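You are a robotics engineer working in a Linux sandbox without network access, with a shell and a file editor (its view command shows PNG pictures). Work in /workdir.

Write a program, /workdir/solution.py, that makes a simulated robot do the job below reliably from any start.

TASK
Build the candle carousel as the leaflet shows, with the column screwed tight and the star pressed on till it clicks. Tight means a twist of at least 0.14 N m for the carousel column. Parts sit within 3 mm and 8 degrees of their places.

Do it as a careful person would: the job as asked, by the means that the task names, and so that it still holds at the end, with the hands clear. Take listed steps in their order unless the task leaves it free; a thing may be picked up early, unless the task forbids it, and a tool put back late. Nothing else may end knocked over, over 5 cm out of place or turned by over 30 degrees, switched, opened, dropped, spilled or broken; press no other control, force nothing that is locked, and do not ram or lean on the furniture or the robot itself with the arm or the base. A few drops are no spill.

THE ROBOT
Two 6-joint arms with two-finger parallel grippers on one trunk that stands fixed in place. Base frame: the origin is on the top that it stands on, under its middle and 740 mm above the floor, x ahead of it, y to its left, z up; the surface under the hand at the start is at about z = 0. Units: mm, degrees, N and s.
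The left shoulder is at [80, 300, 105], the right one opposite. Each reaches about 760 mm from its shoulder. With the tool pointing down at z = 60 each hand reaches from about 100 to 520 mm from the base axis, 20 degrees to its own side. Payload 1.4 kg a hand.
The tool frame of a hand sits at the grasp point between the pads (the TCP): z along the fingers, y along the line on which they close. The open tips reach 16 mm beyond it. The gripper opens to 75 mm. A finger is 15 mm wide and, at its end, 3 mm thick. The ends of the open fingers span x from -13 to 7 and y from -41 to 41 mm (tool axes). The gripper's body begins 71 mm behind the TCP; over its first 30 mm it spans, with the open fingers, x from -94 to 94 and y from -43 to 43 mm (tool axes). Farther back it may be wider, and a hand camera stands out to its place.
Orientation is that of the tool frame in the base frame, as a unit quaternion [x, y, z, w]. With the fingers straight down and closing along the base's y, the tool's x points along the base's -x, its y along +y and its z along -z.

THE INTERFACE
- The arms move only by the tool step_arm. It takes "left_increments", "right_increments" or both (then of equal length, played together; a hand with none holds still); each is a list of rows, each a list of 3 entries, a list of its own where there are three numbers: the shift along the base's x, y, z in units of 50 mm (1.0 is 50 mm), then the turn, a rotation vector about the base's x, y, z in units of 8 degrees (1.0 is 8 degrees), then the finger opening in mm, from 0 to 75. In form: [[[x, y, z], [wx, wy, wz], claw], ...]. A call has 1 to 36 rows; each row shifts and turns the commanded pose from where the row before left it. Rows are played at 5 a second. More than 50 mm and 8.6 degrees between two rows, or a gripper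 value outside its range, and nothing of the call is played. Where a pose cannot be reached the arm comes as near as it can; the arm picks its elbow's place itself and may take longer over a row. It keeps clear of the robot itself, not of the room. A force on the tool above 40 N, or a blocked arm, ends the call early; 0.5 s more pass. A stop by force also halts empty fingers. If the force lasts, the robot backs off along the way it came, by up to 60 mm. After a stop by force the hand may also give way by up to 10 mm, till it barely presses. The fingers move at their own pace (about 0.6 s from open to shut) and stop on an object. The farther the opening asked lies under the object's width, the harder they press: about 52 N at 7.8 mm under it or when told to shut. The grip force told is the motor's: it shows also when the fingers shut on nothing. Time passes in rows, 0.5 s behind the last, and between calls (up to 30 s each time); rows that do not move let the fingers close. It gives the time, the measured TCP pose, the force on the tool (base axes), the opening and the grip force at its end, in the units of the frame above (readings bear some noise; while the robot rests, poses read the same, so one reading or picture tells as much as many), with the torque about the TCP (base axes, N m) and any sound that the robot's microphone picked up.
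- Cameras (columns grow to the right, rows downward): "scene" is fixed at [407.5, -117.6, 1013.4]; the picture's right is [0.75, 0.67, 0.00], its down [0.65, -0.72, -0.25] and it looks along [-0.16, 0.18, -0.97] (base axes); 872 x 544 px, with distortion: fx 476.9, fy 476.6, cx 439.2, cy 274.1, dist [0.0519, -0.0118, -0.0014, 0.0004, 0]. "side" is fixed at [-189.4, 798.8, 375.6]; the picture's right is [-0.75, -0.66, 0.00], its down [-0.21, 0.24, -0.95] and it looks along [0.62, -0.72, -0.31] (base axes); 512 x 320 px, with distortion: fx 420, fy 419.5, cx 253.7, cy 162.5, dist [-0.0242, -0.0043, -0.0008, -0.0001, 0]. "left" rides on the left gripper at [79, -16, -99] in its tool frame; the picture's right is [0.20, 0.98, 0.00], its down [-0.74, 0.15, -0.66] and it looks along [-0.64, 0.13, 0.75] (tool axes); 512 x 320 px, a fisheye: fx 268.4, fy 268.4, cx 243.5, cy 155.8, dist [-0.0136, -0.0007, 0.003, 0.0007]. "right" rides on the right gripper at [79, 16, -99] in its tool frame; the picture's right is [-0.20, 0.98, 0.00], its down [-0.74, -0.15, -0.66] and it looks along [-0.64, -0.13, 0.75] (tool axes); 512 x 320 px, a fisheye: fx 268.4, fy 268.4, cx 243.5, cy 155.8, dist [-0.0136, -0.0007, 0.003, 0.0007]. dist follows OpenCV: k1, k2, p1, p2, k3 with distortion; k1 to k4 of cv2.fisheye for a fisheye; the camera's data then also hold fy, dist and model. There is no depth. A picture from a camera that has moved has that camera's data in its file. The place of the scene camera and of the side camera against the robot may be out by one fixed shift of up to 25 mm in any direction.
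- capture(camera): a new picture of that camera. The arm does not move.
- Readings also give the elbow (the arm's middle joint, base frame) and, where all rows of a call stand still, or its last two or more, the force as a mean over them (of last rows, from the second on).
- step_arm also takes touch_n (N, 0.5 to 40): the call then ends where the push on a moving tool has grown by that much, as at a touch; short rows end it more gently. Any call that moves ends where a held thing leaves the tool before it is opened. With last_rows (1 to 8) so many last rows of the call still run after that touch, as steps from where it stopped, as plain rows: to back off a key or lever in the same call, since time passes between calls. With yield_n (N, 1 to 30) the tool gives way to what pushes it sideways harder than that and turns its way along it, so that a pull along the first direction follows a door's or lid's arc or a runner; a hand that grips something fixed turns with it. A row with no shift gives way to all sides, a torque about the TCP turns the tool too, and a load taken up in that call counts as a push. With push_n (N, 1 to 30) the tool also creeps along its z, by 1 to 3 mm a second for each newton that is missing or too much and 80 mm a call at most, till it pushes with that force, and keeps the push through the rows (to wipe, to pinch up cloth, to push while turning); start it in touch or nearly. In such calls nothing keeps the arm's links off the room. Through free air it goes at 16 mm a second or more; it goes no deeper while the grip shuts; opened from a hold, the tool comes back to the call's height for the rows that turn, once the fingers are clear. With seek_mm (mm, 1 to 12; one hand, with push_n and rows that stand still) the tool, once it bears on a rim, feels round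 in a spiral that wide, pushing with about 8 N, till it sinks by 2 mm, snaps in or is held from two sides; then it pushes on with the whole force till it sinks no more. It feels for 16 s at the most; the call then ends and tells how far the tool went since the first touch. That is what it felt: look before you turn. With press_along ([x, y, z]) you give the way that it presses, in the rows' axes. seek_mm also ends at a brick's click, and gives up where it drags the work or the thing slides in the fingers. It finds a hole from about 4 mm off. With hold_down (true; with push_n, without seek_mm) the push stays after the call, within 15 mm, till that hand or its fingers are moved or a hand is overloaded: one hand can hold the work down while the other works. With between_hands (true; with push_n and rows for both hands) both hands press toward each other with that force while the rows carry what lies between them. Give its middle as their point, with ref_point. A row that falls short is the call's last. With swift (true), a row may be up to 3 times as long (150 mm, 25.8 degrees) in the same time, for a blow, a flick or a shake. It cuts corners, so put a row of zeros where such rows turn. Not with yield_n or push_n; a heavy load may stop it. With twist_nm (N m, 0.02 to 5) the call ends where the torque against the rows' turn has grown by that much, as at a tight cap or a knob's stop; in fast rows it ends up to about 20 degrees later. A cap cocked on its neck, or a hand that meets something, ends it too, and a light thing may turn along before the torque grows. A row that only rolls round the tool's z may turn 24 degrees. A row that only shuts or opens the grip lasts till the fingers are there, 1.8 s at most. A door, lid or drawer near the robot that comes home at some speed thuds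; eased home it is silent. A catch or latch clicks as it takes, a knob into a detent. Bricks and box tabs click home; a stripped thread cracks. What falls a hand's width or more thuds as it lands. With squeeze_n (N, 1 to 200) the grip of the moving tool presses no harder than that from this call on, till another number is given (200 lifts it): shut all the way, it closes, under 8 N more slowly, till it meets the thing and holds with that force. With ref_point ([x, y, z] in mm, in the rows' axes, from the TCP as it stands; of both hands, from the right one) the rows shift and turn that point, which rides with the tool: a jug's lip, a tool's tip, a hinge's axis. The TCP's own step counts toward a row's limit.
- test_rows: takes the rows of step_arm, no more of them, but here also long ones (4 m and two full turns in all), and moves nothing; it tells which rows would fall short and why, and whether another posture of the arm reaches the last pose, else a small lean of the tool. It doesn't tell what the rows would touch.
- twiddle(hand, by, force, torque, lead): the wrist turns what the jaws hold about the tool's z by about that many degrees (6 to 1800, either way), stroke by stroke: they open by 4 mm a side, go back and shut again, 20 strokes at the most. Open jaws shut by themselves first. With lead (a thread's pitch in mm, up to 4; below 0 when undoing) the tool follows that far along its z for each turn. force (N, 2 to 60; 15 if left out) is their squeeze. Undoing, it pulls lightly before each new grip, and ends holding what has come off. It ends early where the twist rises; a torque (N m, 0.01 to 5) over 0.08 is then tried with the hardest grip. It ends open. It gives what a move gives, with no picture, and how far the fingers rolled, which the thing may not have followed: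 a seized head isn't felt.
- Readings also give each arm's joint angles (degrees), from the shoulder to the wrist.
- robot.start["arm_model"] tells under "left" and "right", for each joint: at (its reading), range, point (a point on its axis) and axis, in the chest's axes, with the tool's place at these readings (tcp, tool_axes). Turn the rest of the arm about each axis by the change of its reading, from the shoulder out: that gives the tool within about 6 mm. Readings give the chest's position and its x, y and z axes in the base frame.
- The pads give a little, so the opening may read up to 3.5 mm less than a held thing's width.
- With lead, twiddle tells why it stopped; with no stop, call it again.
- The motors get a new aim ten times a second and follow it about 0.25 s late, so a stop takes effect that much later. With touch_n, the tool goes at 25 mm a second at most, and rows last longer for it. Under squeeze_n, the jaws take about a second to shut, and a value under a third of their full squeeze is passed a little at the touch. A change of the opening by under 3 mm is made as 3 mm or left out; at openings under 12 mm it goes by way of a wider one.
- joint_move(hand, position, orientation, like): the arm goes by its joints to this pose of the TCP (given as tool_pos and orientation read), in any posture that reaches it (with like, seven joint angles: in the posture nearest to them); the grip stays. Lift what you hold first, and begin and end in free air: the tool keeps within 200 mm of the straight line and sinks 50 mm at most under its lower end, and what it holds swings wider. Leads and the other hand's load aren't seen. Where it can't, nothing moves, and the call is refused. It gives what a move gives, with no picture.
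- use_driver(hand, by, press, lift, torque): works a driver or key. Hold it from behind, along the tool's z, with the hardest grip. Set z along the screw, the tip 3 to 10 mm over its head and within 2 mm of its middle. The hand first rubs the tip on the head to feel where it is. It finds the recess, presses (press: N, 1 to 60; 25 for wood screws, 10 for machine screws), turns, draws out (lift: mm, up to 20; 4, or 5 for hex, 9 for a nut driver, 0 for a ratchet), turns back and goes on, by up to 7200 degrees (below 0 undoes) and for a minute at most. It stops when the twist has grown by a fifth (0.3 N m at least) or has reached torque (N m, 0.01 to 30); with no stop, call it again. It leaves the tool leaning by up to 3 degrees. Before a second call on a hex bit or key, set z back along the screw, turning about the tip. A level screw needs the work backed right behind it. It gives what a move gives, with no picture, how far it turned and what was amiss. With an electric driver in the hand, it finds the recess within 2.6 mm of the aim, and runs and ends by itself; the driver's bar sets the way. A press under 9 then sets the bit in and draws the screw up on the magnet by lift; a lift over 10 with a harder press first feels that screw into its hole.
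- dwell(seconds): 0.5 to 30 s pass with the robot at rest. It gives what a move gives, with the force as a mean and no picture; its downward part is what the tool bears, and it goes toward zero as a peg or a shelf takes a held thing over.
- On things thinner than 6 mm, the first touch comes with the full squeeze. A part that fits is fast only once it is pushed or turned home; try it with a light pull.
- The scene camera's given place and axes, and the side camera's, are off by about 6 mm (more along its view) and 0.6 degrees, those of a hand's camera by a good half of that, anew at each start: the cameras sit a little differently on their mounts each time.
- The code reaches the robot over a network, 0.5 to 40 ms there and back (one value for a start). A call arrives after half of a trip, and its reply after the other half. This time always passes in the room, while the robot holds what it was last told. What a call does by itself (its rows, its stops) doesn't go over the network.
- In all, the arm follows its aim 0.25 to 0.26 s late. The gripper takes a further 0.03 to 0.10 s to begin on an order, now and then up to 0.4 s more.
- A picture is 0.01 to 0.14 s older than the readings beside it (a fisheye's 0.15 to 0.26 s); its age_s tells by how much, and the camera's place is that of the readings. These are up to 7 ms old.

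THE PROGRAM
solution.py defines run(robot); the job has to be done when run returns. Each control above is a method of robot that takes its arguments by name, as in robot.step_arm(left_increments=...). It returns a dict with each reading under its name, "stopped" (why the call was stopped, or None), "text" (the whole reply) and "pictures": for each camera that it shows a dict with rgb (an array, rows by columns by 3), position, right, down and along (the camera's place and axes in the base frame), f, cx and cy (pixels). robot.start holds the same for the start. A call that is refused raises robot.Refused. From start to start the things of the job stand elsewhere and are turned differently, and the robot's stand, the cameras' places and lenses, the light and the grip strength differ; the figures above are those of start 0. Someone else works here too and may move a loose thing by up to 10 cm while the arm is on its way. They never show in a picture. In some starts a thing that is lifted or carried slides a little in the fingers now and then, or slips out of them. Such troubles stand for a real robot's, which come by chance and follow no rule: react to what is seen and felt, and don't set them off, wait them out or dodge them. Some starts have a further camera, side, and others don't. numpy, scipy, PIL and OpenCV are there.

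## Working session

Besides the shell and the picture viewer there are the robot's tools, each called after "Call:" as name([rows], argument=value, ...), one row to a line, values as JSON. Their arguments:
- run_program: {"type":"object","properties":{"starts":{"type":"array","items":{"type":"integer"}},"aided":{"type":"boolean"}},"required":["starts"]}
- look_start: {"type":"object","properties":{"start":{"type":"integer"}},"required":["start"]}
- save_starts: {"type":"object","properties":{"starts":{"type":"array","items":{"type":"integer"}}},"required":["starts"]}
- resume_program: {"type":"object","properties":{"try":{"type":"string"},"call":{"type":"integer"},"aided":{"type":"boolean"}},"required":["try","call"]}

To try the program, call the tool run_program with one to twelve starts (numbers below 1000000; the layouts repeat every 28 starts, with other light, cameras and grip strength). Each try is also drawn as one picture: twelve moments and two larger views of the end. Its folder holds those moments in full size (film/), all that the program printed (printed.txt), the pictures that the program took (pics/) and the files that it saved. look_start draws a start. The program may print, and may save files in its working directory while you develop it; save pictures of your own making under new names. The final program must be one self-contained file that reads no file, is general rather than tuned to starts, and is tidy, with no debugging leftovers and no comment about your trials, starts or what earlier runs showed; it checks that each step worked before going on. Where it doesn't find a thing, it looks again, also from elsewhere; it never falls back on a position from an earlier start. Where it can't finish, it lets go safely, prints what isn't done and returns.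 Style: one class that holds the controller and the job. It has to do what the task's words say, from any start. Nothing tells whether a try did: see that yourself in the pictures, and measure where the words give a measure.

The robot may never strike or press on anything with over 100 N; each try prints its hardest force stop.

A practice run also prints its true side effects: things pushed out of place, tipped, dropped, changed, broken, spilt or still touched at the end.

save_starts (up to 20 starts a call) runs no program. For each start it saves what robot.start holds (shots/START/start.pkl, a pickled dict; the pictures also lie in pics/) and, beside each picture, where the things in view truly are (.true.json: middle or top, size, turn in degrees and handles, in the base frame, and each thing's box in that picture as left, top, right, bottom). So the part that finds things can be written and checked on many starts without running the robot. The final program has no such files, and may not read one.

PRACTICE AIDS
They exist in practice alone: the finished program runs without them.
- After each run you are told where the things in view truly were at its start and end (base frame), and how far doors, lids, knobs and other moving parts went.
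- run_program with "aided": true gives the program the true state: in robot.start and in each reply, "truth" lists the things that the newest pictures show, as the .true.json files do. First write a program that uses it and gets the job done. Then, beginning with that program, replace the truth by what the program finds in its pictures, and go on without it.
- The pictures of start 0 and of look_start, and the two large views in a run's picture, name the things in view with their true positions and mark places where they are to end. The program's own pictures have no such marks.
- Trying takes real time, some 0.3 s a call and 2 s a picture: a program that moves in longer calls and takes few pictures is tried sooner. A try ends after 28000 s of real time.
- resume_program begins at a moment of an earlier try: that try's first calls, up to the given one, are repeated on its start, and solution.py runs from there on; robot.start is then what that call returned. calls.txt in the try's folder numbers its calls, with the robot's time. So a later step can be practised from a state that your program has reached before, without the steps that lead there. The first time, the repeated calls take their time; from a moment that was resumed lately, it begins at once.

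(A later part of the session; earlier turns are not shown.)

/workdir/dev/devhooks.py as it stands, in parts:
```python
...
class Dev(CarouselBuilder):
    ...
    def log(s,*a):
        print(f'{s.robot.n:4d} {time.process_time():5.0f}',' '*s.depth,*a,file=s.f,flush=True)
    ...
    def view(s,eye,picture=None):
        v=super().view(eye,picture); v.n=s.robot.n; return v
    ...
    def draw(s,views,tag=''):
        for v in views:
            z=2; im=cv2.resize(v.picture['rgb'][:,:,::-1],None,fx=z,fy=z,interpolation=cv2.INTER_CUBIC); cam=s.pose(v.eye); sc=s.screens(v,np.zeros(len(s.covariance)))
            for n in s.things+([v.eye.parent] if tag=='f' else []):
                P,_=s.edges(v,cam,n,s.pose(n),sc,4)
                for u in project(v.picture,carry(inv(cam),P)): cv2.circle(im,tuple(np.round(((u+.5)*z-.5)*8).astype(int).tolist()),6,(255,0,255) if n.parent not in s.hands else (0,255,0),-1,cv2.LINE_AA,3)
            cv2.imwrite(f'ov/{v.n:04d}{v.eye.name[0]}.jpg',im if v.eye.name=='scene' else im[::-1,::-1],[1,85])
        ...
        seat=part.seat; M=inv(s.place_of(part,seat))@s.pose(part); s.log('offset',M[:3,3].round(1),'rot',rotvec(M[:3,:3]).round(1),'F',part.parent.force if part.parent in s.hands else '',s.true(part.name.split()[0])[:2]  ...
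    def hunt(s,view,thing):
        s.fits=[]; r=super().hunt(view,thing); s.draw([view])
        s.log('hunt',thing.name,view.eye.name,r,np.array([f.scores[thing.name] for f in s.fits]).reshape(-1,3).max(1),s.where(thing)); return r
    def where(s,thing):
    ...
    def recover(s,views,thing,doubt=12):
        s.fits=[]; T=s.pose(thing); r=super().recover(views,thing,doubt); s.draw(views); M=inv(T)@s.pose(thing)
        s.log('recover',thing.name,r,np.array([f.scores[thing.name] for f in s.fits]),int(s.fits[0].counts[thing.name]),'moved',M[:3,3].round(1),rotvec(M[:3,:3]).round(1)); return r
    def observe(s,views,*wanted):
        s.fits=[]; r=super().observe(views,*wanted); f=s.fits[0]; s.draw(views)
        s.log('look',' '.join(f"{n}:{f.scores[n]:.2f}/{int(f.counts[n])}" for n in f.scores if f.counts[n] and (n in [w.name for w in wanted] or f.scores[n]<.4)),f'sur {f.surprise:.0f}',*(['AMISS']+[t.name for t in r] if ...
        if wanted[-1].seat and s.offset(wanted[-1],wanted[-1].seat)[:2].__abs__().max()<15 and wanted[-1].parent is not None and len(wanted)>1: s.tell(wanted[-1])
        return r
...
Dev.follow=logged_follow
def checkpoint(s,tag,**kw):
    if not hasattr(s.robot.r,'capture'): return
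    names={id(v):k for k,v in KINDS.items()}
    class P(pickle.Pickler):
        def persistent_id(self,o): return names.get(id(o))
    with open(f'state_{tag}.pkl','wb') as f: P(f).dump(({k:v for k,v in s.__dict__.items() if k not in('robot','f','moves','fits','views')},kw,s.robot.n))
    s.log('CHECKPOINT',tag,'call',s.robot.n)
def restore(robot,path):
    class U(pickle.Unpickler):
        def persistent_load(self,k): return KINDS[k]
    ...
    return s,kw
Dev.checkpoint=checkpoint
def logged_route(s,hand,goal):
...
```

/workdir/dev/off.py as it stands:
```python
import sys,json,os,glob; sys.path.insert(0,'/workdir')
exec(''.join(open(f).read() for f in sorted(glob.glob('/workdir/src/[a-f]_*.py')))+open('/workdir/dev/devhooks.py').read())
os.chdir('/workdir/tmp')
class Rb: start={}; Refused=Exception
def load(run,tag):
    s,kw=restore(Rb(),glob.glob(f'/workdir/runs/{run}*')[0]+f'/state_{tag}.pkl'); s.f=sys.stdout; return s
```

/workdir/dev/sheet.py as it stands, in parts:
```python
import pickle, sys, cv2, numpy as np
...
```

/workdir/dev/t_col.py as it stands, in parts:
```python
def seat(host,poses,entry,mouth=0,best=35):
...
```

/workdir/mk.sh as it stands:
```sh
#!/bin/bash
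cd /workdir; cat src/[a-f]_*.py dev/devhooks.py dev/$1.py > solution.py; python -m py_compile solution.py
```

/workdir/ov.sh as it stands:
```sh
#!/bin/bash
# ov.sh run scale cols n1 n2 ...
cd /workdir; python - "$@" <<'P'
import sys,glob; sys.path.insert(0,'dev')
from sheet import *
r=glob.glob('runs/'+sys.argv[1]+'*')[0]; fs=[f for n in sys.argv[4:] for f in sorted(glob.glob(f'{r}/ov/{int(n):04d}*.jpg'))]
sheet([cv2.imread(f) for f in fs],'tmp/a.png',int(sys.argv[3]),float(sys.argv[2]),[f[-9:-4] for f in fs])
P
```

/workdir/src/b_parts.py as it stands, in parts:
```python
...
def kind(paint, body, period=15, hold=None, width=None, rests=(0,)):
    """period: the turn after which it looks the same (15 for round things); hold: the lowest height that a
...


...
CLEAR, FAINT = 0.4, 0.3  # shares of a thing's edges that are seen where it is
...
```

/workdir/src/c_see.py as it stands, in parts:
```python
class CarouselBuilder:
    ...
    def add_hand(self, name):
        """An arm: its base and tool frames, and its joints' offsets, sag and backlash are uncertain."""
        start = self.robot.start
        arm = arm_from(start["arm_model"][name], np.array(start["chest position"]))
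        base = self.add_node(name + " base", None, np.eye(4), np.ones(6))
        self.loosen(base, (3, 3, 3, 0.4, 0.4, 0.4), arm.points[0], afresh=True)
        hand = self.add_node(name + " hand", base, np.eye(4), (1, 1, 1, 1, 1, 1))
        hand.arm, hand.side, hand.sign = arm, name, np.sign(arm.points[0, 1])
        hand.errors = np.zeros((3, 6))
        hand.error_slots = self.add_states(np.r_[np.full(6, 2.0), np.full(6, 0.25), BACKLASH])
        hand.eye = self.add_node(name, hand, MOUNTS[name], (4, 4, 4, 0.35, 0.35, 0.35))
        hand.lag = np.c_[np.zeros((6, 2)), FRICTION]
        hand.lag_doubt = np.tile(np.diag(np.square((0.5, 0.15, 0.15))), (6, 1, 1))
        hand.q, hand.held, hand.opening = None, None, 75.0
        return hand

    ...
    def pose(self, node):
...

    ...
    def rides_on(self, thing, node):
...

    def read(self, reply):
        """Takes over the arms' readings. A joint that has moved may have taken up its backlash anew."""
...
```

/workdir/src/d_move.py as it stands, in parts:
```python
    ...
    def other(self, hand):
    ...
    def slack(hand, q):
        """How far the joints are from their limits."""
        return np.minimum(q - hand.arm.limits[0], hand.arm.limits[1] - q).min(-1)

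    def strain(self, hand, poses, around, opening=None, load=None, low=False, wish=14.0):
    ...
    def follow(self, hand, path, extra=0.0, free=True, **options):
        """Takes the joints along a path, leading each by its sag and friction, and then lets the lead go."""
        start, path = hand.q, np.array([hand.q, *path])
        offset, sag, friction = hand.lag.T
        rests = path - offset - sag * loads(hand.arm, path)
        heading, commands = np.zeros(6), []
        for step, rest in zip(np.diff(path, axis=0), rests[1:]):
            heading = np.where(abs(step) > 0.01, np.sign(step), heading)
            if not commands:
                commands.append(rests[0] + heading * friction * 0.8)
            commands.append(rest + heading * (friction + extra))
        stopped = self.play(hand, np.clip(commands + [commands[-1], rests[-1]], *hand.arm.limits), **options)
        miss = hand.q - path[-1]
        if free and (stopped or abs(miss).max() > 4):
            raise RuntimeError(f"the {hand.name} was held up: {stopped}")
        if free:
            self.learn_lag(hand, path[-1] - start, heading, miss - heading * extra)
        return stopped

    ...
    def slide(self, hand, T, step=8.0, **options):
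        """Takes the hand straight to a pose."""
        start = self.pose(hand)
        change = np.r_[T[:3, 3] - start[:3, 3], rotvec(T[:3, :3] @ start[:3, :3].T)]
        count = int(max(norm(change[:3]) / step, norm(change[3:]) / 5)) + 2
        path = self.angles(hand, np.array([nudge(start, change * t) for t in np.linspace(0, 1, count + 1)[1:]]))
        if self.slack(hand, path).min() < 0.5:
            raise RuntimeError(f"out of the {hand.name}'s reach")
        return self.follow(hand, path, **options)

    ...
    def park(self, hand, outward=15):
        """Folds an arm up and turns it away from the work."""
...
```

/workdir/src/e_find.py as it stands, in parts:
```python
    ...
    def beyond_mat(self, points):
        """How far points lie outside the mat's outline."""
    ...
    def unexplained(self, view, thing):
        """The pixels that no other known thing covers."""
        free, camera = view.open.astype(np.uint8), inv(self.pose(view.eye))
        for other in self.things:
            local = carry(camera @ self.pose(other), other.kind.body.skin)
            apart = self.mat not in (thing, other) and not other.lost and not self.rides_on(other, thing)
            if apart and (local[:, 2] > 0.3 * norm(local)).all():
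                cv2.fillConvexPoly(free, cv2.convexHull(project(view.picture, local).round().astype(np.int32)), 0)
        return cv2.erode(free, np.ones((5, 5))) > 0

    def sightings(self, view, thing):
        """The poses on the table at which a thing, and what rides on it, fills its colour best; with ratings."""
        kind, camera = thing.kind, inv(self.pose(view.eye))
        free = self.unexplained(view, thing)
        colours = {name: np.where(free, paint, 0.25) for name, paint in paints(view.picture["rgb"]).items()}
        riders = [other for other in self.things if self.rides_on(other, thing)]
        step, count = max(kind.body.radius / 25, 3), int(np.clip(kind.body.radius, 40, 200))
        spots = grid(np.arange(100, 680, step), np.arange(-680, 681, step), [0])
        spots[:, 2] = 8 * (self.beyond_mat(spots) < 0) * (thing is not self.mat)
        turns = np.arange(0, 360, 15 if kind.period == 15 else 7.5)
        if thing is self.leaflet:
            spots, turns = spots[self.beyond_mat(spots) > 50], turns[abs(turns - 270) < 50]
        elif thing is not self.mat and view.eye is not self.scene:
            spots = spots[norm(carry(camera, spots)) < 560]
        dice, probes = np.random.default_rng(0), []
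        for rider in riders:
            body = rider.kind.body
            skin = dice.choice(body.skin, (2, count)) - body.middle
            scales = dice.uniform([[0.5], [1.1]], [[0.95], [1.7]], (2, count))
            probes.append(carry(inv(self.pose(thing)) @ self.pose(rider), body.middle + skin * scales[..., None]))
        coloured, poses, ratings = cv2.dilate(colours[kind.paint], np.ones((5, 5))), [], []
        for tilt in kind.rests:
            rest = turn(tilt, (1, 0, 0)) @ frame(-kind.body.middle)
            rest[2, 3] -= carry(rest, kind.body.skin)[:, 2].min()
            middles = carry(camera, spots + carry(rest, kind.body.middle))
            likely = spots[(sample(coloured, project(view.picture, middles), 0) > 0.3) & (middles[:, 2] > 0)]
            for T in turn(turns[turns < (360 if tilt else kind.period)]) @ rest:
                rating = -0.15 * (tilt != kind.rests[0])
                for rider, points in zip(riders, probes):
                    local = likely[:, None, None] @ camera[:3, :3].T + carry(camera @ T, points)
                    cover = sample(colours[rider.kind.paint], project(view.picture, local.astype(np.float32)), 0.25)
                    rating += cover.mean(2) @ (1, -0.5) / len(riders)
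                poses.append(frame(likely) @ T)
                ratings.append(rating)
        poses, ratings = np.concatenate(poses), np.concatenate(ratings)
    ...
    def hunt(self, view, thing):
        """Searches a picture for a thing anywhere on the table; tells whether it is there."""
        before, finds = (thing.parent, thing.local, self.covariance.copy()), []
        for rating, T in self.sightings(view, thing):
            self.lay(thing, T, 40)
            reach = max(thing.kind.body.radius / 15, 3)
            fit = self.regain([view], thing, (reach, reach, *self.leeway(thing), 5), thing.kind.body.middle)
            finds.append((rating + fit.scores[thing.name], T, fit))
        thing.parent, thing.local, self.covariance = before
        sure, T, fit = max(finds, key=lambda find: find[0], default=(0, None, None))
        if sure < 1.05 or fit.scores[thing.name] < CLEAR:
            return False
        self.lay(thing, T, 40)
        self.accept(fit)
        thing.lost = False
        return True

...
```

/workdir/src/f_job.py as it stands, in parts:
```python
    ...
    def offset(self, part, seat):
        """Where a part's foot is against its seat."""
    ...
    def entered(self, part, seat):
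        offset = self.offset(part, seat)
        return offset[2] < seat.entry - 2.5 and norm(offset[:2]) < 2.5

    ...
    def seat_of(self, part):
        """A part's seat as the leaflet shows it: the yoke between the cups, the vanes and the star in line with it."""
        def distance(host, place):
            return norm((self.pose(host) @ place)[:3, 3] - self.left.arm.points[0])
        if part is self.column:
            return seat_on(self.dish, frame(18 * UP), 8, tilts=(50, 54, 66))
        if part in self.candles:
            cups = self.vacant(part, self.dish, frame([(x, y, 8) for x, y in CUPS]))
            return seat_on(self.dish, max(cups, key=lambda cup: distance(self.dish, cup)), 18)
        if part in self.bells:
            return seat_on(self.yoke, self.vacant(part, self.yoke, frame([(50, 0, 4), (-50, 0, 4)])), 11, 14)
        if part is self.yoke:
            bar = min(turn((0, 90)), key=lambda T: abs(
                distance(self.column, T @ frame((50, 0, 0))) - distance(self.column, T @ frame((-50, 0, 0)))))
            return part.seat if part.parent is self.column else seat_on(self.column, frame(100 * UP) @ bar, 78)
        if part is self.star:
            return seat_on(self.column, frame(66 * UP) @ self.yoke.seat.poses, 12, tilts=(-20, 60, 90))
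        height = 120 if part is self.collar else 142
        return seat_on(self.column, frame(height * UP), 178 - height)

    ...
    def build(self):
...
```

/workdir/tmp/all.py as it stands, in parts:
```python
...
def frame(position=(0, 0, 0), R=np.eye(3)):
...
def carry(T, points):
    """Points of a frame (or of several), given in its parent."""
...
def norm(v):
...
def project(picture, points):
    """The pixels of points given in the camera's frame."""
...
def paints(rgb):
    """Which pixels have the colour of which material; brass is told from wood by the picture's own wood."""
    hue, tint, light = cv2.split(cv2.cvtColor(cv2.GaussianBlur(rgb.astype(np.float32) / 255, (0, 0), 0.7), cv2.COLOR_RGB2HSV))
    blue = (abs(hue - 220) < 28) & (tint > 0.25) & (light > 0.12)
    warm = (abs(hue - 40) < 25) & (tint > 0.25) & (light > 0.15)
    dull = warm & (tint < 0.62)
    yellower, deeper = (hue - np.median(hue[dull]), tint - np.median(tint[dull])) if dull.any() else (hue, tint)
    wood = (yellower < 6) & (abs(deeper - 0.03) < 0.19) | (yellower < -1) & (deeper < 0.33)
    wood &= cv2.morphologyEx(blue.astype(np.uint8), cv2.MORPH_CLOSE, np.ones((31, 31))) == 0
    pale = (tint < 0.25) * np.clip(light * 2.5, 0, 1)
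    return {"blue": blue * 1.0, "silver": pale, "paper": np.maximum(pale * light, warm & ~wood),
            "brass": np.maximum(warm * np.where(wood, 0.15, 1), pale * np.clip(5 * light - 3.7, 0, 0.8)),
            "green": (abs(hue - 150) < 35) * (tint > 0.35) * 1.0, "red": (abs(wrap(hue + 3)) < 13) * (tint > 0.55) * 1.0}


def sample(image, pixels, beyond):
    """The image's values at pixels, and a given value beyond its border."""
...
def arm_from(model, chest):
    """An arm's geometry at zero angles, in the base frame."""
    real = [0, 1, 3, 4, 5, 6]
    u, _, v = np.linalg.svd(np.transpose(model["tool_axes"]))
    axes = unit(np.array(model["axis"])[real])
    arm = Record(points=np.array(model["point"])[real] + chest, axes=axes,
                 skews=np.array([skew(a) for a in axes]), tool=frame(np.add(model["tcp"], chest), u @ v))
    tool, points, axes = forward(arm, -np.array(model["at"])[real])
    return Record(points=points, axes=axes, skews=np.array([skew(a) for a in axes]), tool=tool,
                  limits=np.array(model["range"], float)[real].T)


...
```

```bash
cd /workdir && python - <<'P'
import re
def sub(f,a,b,n=1):
    s=open(f).read(); assert s.count(a)>=1,(f,a); open(f,'w').write(s.replace(a,b) if n==0 else s.replace(a,b,n))
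sub('src/e_find.py',"spots[:, 2] = 8 * (self.beyond_mat(spots) < 0) * (thing is not self.mat)","spots[:, 2] = 7.5 if thing is self.mat else 8 * (self.beyond_mat(spots) < 0)")
sub('src/f_job.py',"frame([(50, 0, 4), (-50, 0, 4)])), 11, 14)","frame([(50, 0, 6.7), (-50, 0, 6.7)])), 11.3, 11)")
P
cat > dev/ed.py <<'P'
def sub(f,a,b,n=1):
    import glob
    f=glob.glob('/workdir/src/'+f+'_*.py')[0] if len(f)==1 else f
    s=open(f).read(); assert s.count(a)>=1,(f,a); assert n==0 or s.count(a)==1,(f,a,'many'); open(f,'w').write(s.replace(a,b))
P
./ov.sh 023_start32 0.55 2 15 26 29 36; cat tmp/t23.py
```

```text
exec(open('/workdir/dev/fake.py').read())
sys.path.insert(0,'/workdir/dev')
from sheet import sheet
CarouselBuilder_hunt=CarouselBuilder.hunt
def load(tag):
    if '_' in tag:
        d=pickle.load(open(f'/workdir/runs/{tag}/data.pkl','rb')); st=d['start']; st['truth']=start_of(int(tag.split('start')[1])%28)['truth']
    else: st=start_of(int(tag)); d=None
    os.chdir('/workdir/tmp'); s=Dev(Record(start=st,Refused=Exception))
    if d:
        pics=[v['picture'] for v in d['views'][:2]]
        free=[np.minimum(*[s.shadow(pics[0],h,q) for h,q in zip(s.hands,v['q'])]) for v in d['views'][:2]]
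        w=cv2.GaussianBlur((free[1]>free[0]).astype(np.float32),(0,0),2)[...,None]
        pic=dict(pics[0],rgb=(pics[0]['rgb']*(1-w)+pics[1]['rgb']*w).astype(np.uint8))
    else: pic=st['pictures']['scene']; free=[np.minimum(*[s.shadow(pic,h,h.q) for h in s.hands])]
    v=s.view(s.scene,pic); v.open=np.max(free,0)>0
    return s,d,v
if __name__=='__main__':
  for tag in sys.argv[1:]:
    t0=time.time(); s,d,v=load(tag); out=[]
    for k in KINDS:
        if k=='candle': continue
        for _ in range(2 if k=='bell' else 1):
            th=s.add_thing(k)
            if k=='mat': s.mat=th
            if k=='dish': s.dish=th
            if k=='rack':
                for x in HOLES: s.add_thing('candle',th,frame((x,0,4.6)))
            sure=CarouselBuilder.hunt(s,v,th); T=s.pose(th); c=carry(T,th.kind.body.middle)
            tr=min([t for t in s.robot.start['truth'] if TRUE.get(t['name'])==k],key=lambda t:norm(c[:2]-t['centre'][:2]))
            e=c[:2]-tr['centre'][:2]
            if k=='dish': e0=e
            ey=wrap(np.degrees(np.arctan2(T[1,0],T[0,0]))-tr['yaw'],th.kind.period if T[2,2]>.7 else 360) if th.kind.period>15 else 0
            et=np.degrees(np.arccos(T[2,2]))-tr['tilt']
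            f=sorted(s.finds,reverse=True)
            if k not in('mat','leaflet','dish'): e=e-e0
            bad=norm(e)>(45 if k in('mat','leaflet','dish') else 14) or abs(ey)>8 or abs(et)>12
            cam=s.pose(s.scene); hid=not sample(v.open,project(v.picture,carry(inv(cam),np.array(tr['centre'])+np.r_[e0 if k!='mat' else (0,0),0])),False)
            if hid and k not in('mat','leaflet'): out.append(f'({k} hidden {sure:.2f})'); continue
            out.append(f"{k[:3]}{'!!' if bad else ''} {sure:.2f}/{f[0][1] if f else 0:.2f}"+(f"(e{norm(e):.0f} y{ey:.0f} t{et:.0f})" if bad else '')) if bad or sure<1.2 else None
    v.n=int(tag.split('start')[-1]); s.draw([v])
    print(tag,*out,f'{time.time()-t0:.0f}s',flush=True)
```

View /workdir/tmp/a.png

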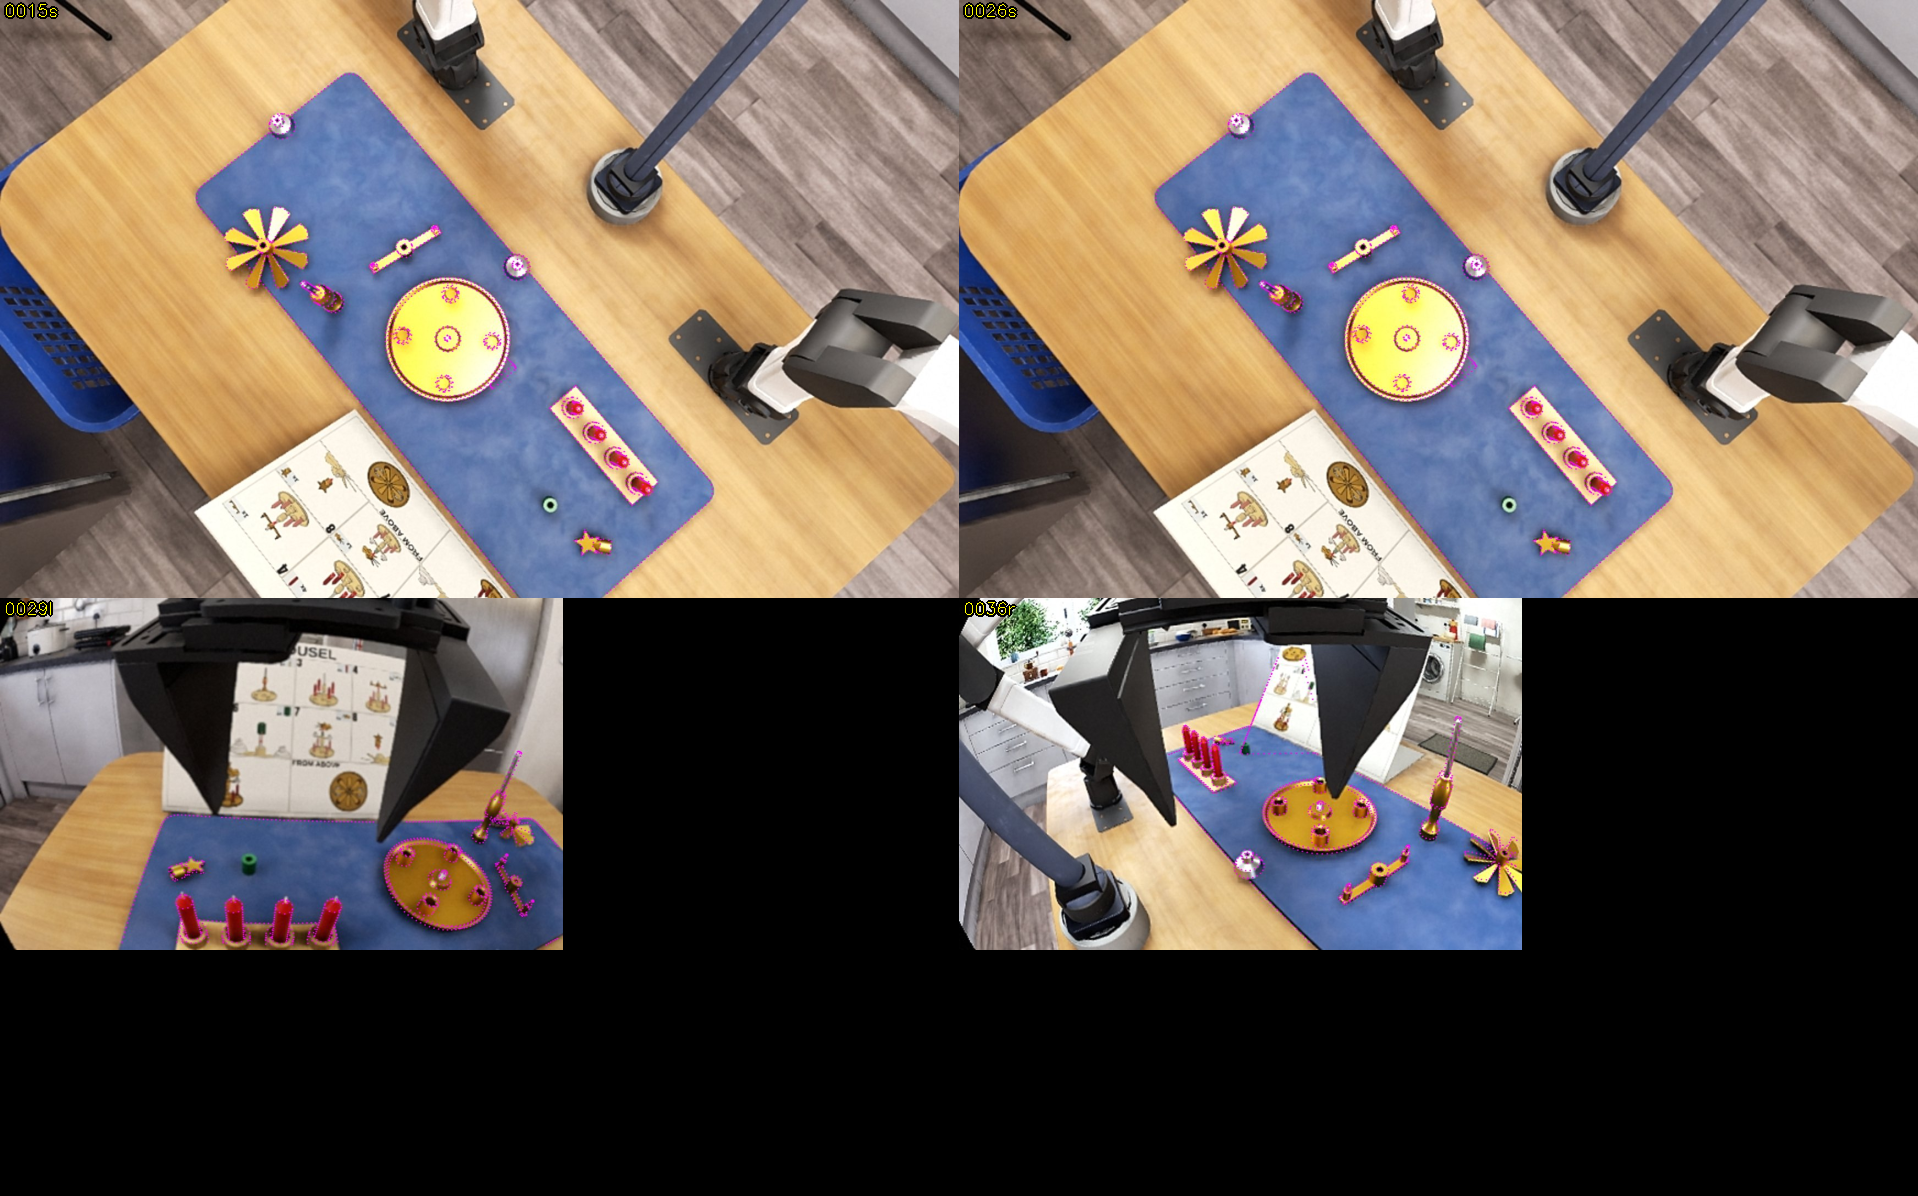

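```bash
cd /workdir && cat dev/fake.py && cat > tmp/t33.py <<'P'
exec(open('/workdir/dev/off.py').read())
ims=[]
for run,n,u,v in (('023_start32',15,500,459),('022_start39',None,0,0)):
    fs=sorted(glob.glob(f'/workdir/runs/{run}/pics/*scene.png')); print(fs)
im=cv2.imread('/workdir/runs/023_start32/pics/015_scene.png')[:,:,::-1]
c=im[452:467,492:508]; hsv=cv2.cvtColor(cv2.GaussianBlur(im.astype(np.float32)/255,(0,0),.7),cv2.COLOR_RGB2HSV)[459,492:508]; print(hsv.T.round(2))
P
python tmp/t33.py; grep -n "hunt yoke\|hunt collar" runs/022_start39/log.txt | cut -c1-200; ./ov.sh 022_start39 0.9 2 54 60 66 
```

```text
import glob,sys,json,pickle,os,time
os.environ['OPENBLAS_NUM_THREADS']='1'
for f in sorted(glob.glob('/workdir/src/[a-f]_*.py'))[:0]: pass
src=''.join(open(f).read() for f in sorted(glob.glob('/workdir/src/[a-f]_*.py')))+open('/workdir/dev/devhooks.py').read()
open(f'/workdir/tmp/all{os.getpid()}.py','w').write(src); os.replace(f'/workdir/tmp/all{os.getpid()}.py','/workdir/tmp/all.py'); exec(compile(src,'/workdir/tmp/all.py','exec'))
import re
def start_of(st):
    d=pickle.load(open(f'/workdir/shots/{st}/start.pkl','rb'))
    b=open('/workdir/all_truth.txt').read().split('-- ')[1:][st]; T=[]
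    for l in b.strip().split('\n')[1:]:
        m=re.match(r'\s*(.*?) (\[.*?\]) (\[.*?\]) (\S+) (\S+)',l); T.append(dict(name=m[1],centre=eval(m[2]),size=eval(m[3]),yaw=float(m[4]),tilt=float(m[5])))
    d['truth']=T; return d
class Fake(Dev):
    def __init__(s,st,quiet=False):
        os.chdir('/workdir/tmp'); super().__init__(Record(start=start_of(st),Refused=Exception)); s.notes=[]
        if not quiet: s.f=sys.stdout
    def follow(s,hand,path,extra=0,free=True,**k):
        hand.q=np.array(path[-1]); hand.loads=loads(hand.arm,hand.q); hand.gap=hand.opening if hand.opening else hand.gap; s.robot.n+=1
    def grip(s,hand,opening,**k): hand.opening=opening; hand.gap=opening if opening else s.w
    def look(s,hands,*w): s.w=w[-1].kind.width if w and w[-1].kind.width else getattr(s,'w',8)
    def trim(s,hand,goal,*a,**k):
        m=abs(goal-hand.q).max()>.2; s.follow(hand,[goal]); return m
    def offset(s,part,seat): return CarouselBuilder.offset(s,part,seat)
    def check_hold(s,h): pass
['/workdir/runs/023_start32/pics/000_scene.png', '/workdir/runs/023_start32/pics/018_scene.png', '/workdir/runs/023_start32/pics/034_scene.png', '/workdir/runs/023_start32/pics/597_scene.png', '/workdir/runs/023_start32/pics/620_scene.png', '/workdir/runs/023_start32/pics/641_scene.png', '/workdir/runs/023_start32/pics/664_scene.png', '/workdir/runs/023_start32/pics/683_scene.png', '/workdir/runs/023_start32/pics/708_scene.png']
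['/workdir/runs/022_start39/pics/000_scene.png', '/workdir/runs/022_start39/pics/018_scene.png', '/workdir/runs/022_start39/pics/066_scene.png', '/workdir/runs/022_start39/pics/134_scene.png']
9:  15    22  hunt yoke scene False [0.34 0.45 0.5  0.19 0.19 0.45] [    0.     0. -8986.] yaw 0 tilt 0 TRUE ([254.0, -338.0, 11.0], 3.0, 90)
14:  15    32  hunt collar scene False [] [    0.     0. -8989.] yaw 0 tilt 0 TRUE ([390.0, 271.0, 19.0], -116.0, 0)
42:  51    46   hunt yoke scene False [0.23 0.32 0.53 0.43 0.19 0.34] [    0.     0. -8986.] yaw 0 tilt 0 TRUE ([254.0, -338.0, 11.0], 3.0, 90)
44:  54    50   hunt yoke right False [0.31 0.26 0.25 0.01 0.02 0.02] [    0.     0. -8986.] yaw 0 tilt 0 TRUE ([254.0, -338.0, 11.0], 3.0, 90)
46:  57    54   hunt yoke left False [0.29 0.12 0.07 0.34 0.43 0.3 ] [    0.     0. -8986.] yaw 0 tilt 0 TRUE ([254.0, -338.0, 11.0], 3.0, 90)
48:  60    59   hunt yoke right False [0.36 0.31 0.23 0.03 0.27 0.  ] [    0.     0. -8986.] yaw 0 tilt 0 TRUE ([254.0, -338.0, 11.0], 3.0, 90)
50:  63    62   hunt yoke left False [0.2  0.37 0.19 0.17 0.18 0.32] [    0.     0. -8986.] yaw 0 tilt 0 TRUE ([254.0, -338.0, 11.0], 3.0, 90)
52:  66    65   hunt yoke right False [0.09 0.03 0.2  0.2  0.16 0.08] [    0.     0. -8986.] yaw 0 tilt 0 TRUE ([254.0, -338.0, 11.0], 3.0, 90)
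54:  68    68   hunt yoke right False [0.21 0.19 0.17 0.17 0.15 0.2 ] [    0.     0. -8986.] yaw 0 tilt 0 TRUE ([254.0, -338.0, 11.0], 3.0, 90)
56:  70    71   hunt yoke right False [0.25 0.24 0.5  0.18 0.27 0.23] [    0.     0. -8986.] yaw 0 tilt 0 TRUE ([254.0, -338.0, 11.0], 3.0, 90)
58:  72    77   hunt yoke right False [0.23 0.23 0.32 0.17 0.24 0.37] [    0.     0. -8986.] yaw 0 tilt 0 TRUE ([254.0, -338.0, 11.0], 3.0, 90)
60:  74    80   hunt yoke right False [0.14 0.05 0.14 0.1  0.16 0.15] [    0.     0. -8986.] yaw 0 tilt 0 TRUE ([254.0, -338.0, 11.0], 3.0, 90)
62:  76    84   hunt yoke right False [0.11 0.1  0.06 0.11 0.15 0.07] [    0.     0. -8986.] yaw 0 tilt 0 TRUE ([254.0, -338.0, 11.0], 3.0, 90)
64:  79    85   hunt yoke left False [0.2  0.23] [    0.     0. -8986.] yaw 0 tilt 0 TRUE ([254.0, -338.0, 11.0], 3.0, 90)
66:  82    87   hunt yoke right False [0.33 0.35 0.34 0.27 0.34 0.31] [    0.     0. -8986.] yaw 0 tilt 0 TRUE ([254.0, -338.0, 11.0], 3.0, 90)
68:  85    90   hunt yoke left False [0.18 0.32 0.06 0.32 0.29 0.06] [    0.     0. -8986.] yaw 0 tilt 0 TRUE ([254.0, -338.0, 11.0], 3.0, 90)
70:  88   100   hunt yoke right False [0.09 0.02 0.01 0.11 0.14 0.12] [    0.     0. -8986.] yaw 0 tilt 0 TRUE ([254.0, -338.0, 11.0], 3.0, 90)
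72:  91   103   hunt yoke left False [0.35 0.3  0.27 0.   0.   0.36] [    0.     0. -8986.] yaw 0 tilt 0 TRUE ([254.0, -338.0, 11.0], 3.0, 90)
74:  94   109   hunt yoke right False [0.04 0.03 0.05 0.01 0.07 0.02] [    0.     0. -8986.] yaw 0 tilt 0 TRUE ([254.0, -338.0, 11.0], 3.0, 90)
76:  97   113   hunt yoke left True [0.   0.57 0.   0.   0.   0.  ] [527. 413.  14.] yaw 113 tilt 0 TRUE ([254.0, -338.0, 11.0], 3.0, 90)
85: 106   119   hunt collar scene True [0.87] [382. 269.  19.] yaw -0 tilt 0 TRUE ([390.0, 271.0, 19.0], -116.0, 0)
87: 109   121   hunt collar left True [0.65 0.38 0.46 0.38 0.34 0.46] [379. 269.  19.] yaw 0 tilt 0 TRUE ([390.0, 271.0, 19.0], -116.0, 0)[ WARN:0@0.265] global loadsave.cpp:275 findDecoder imread_('/workdir/runs/023_start32/pics/015_scene.png'): can't open/read file: check file path/integrity
Traceback (most recent call last):
  File "/workdir/tmp/t33.py", line 5, in <module>
    im=cv2.imread('/workdir/runs/023_start32/pics/015_scene.png')[:,:,::-1]
       ~~~~~~~~~~~~~~~~~~~~~~~~~~~~~~~~~~~~~~~~~~~~~~~~~~~~~~~~~~^^^^^^^^^^
TypeError: 'NoneType' object is not subscriptable
```

View /workdir/tmp/a.png

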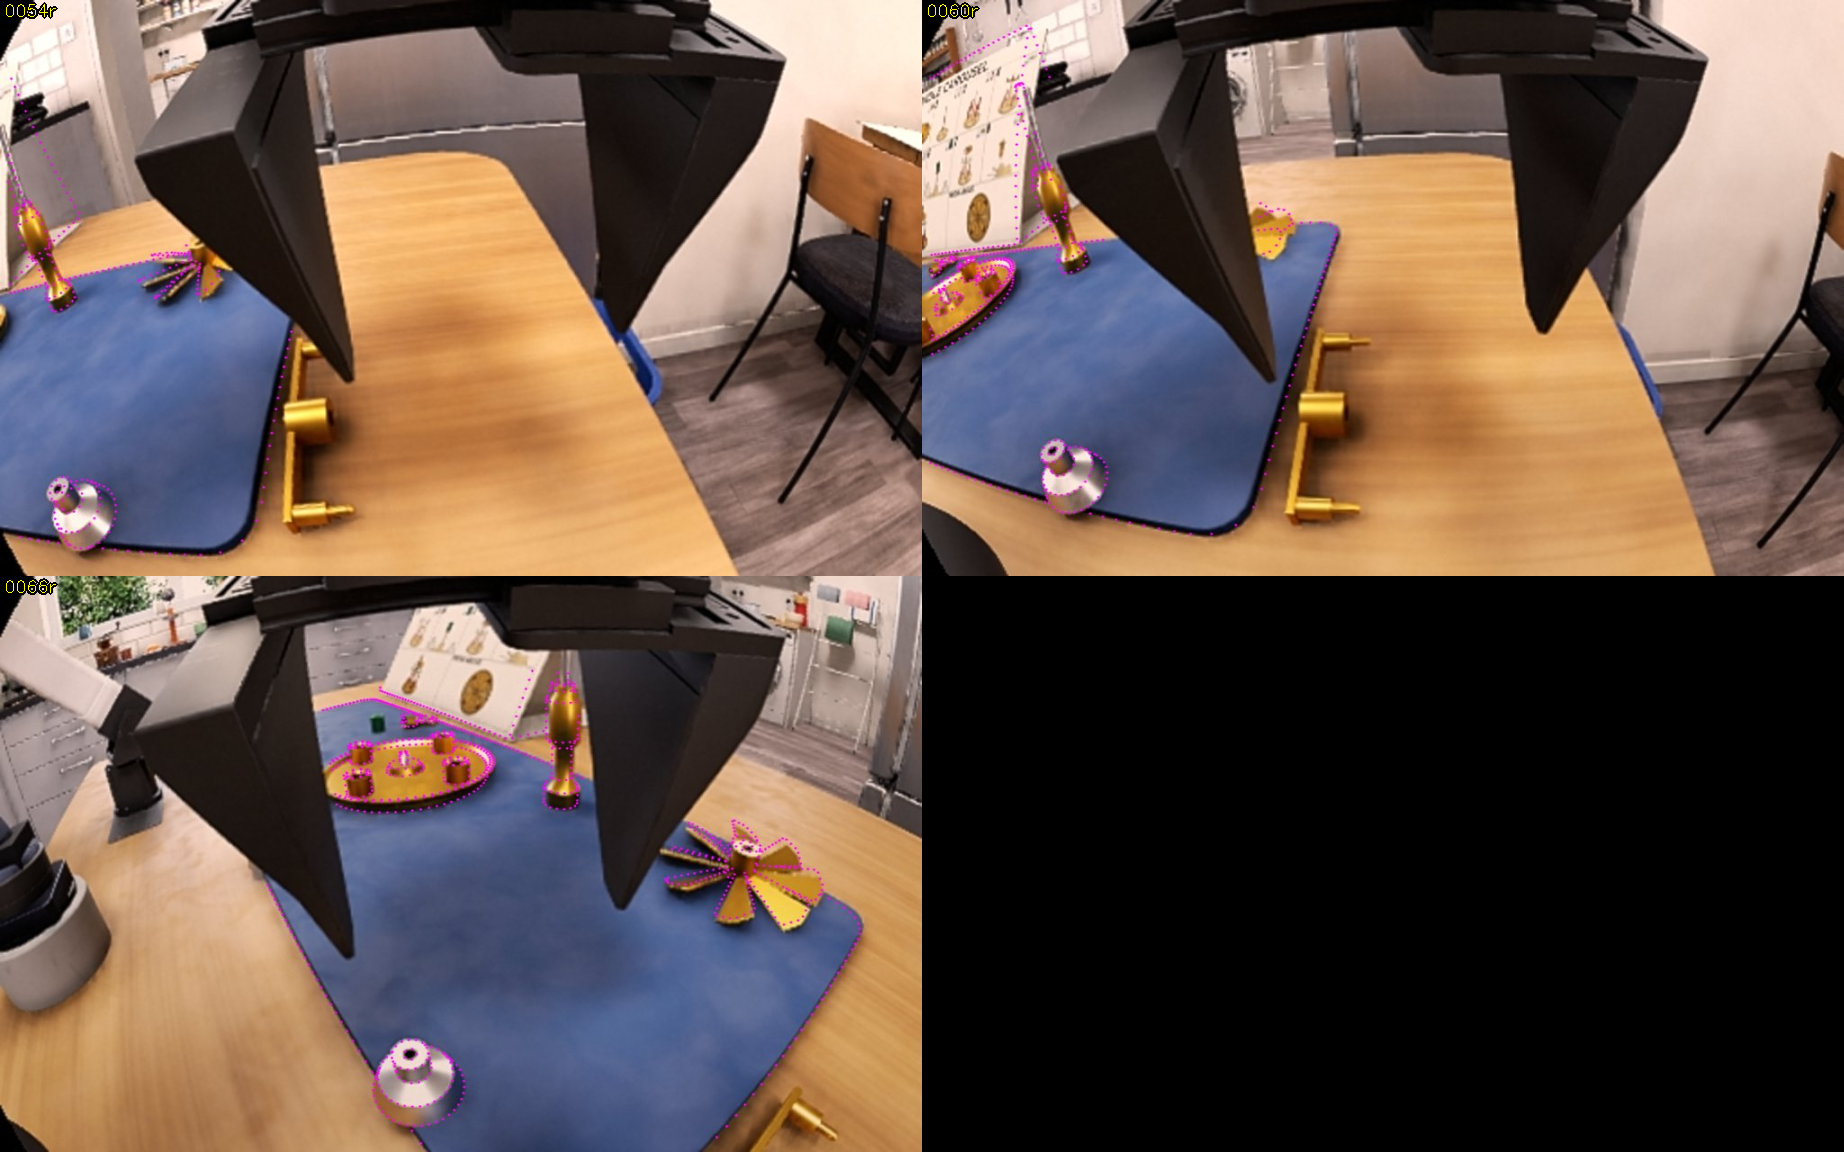

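```bash
cd /workdir && python - <<'P'
exec(open('dev/ed.py').read())
sub('a','"green": (abs(hue - 150) < 35) * (tint > 0.35) * 1.0','"green": (abs(hue - 150) < 35) * (tint > 0.2) * 1.0')
sub('e','''            local = carry(camera @ self.pose(other), other.kind.body.skin)
            apart = self.mat not in (thing, other) and not other.lost and not self.rides_on(other, thing)
            if apart and (local[:, 2] > 0.3 * norm(local)).all():
''','''            local = carry(camera @ self.pose(other), other.kind.body.skin)
            local = local[local[:, 2] > 0.3 * norm(local)]
            if len(local) and self.mat not in (thing, other) and not other.lost and not self.rides_on(other, thing):
''')
sub('e','''            scales = dice.uniform([[0.5], [1.1]], [[0.95], [1.7]], (2, count))
''','''            scales = dice.uniform([[0.9 if rider.kind.hold else 0.5], [1.1]], [[0.95], [1.7]], (2, count))
''')
sub('e','''            likely = spots[(sample(coloured, project(view.picture, middles), 0) > 0.3) & (middles[:, 2] > 0)]
''','''            likely = spots[(sample(coloured, project(view.picture, middles), thing is self.leaflet) > 0.3) & (middles[:, 2] > 0)]
''')
sub('e','''        before, finds = (thing.parent, thing.local, self.covariance.copy()), []
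''','''        before, finds = (thing.parent, thing.local, self.covariance.copy()), []
        last = carry(self.pose(thing), thing.kind.body.middle)
''')
sub('e','''            finds.append((rating + fit.scores[thing.name], T, fit))
''','''            expected = norm(carry(T, thing.kind.body.middle) - last) < 20
            if fit.scores[thing.name] > CLEAR and fit.counts[thing.name] > thing.kind.body.radius:
                finds.append((rating + fit.scores[thing.name] + 0.2 * expected, T, fit))
''')
sub('e',"if sure < 1.05 or fit.scores[thing.name] < CLEAR:","if sure < 1.05:")
sub('a',"limits=np.array(model[\"range\"], float)[real].T)","limits=np.minimum(np.array(model[\"range\"], float)[real].T, (180, 180, 154, 180, 180, 180)))")
sub('c',"hand.q, hand.held, hand.opening = None, None, 75.0","hand.q, hand.held, hand.opening, hand.refused = None, None, 75.0, []")
sub('d','''        """How far the joints are from their limits."""
        return np.minimum(q - hand.arm.limits[0], hand.arm.limits[1] - q).min(-1)
''','''        """How far the joints are from their limits, and from postures that the robot has refused."""
        limits = np.minimum(q - hand.arm.limits[0], hand.arm.limits[1] - q).min(-1)
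        return np.min([limits] + [abs(q - posture).max(-1) - 6 for posture in hand.refused], 0)
''')
sub('d','''        if free and (stopped or abs(miss).max() > 4):
            raise RuntimeError(f"the {hand.name} was held up: {stopped}")
        if free:
''','''        if stopped == "out of reach" and abs(miss).max() > 1.5:
            hand.refused.append(path[-1])
        if free and (stopped not in (None, "out of reach") or abs(miss).max() > 4):
            raise RuntimeError(f"the {hand.name} was held up: {stopped}")
        if free and not stopped:
''')
sub('d','''        if self.slack(hand, path).min() < 0.5:
''','''        if self.slack(hand, path[-1]) < 0:
''')
sub('f',"return offset[2] < seat.entry - 2.5 and norm(offset[:2]) < 2.5","return offset[2] < seat.entry - 2.5 and norm(offset[:2]) < (2.5 if offset[2] > seat.entry - 5 else 5)")
f='/workdir/dev/devhooks.py'
sub(f,'''    def hunt(s,view,thing):
        s.fits=[]; r=super().hunt(view,thing); s.draw([view])
''','''    def snap(s,op,views,*things):
        if not hasattr(s.robot.r,'capture'): return
        os.makedirs('st',exist_ok=True); k=0
        while os.path.exists(name:=f"st/{s.robot.n:04d}_{k}_{op}_{things[-1].name.replace(' ','')}.pkl"): k+=1
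        s.dump(name,dict(op=op,views=[(v.eye,v.picture,None if v.open.all() else v.open) for v in views],things=things,truth=s.robot.truth))
    def hunt(s,view,thing):
        s.snap('hunt',[view],thing); s.fits=[]; r=super().hunt(view,thing); s.draw([view])
''')
sub(f,"        s.fits=[]; T=s.pose(thing); r=super().recover","        s.snap('recover',views,thing); s.fits=[]; T=s.pose(thing); r=super().recover")
sub(f,"        s.fits=[]; r=super().observe(views,*wanted)","        s.snap('observe',views,*wanted); s.fits=[]; r=super().observe(views,*wanted)")
sub(f,'''def checkpoint(s,tag,**kw):
    if not hasattr(s.robot.r,'capture'): return
    names''','''def checkpoint(s,tag,**kw):
    if not hasattr(s.robot.r,'capture'): return
    s.dump(f'state_{tag}.pkl',kw); s.log('CHECKPOINT',tag,'call',s.robot.n)
def dump(s,name,kw):
    names''')
sub(f,'''    with open(f'state_{tag}.pkl','wb') as f: P(f).dump(({k:v for k,v in s.__dict__.items() if k not in('robot','f','moves','fits','views')},kw,s.robot.n))
    s.log('CHECKPOINT',tag,'call',s.robot.n)
''','''    with open(name,'wb') as f: P(f).dump(({k:v for k,v in s.__dict__.items() if k not in('robot','f','moves','fits','views','survey','checkpoint')},kw,s.robot.n))
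''')
sub(f,"Dev.checkpoint=checkpoint","Dev.checkpoint=checkpoint; Dev.dump=dump")
P
cat > dev/t_res.py <<'P'
def run(robot):
    s,kw=restore(robot,'/workdir/runs/RUN/state_STAGE.pkl'); s.survey=lambda:None
    try:
        s.build()
        for h in s.hands: s.park(h)
    except Exception:
        s.log(traceback.format_exc())
P
cat >> dev/off.py <<'P'
def snap(path):
    s,kw=restore(Rb(),path); s.f=sys.stdout; s.robot.truth=kw['truth']; views=[]
    for eye,pic,op in kw['views']:
        v=s.view(eye,pic); views.append(v)
        if op is not None: v.open=op
    return s,views,kw['things']
def snaps(run,pat='*'): return sorted(glob.glob(f'/workdir/runs/{run}*/st/{pat}*'))
P
sed -i '1i import os; os.environ["OPENBLAS_NUM_THREADS"]="1"' dev/off.py
./mk.sh t_sur
```

```text
(no output)
```

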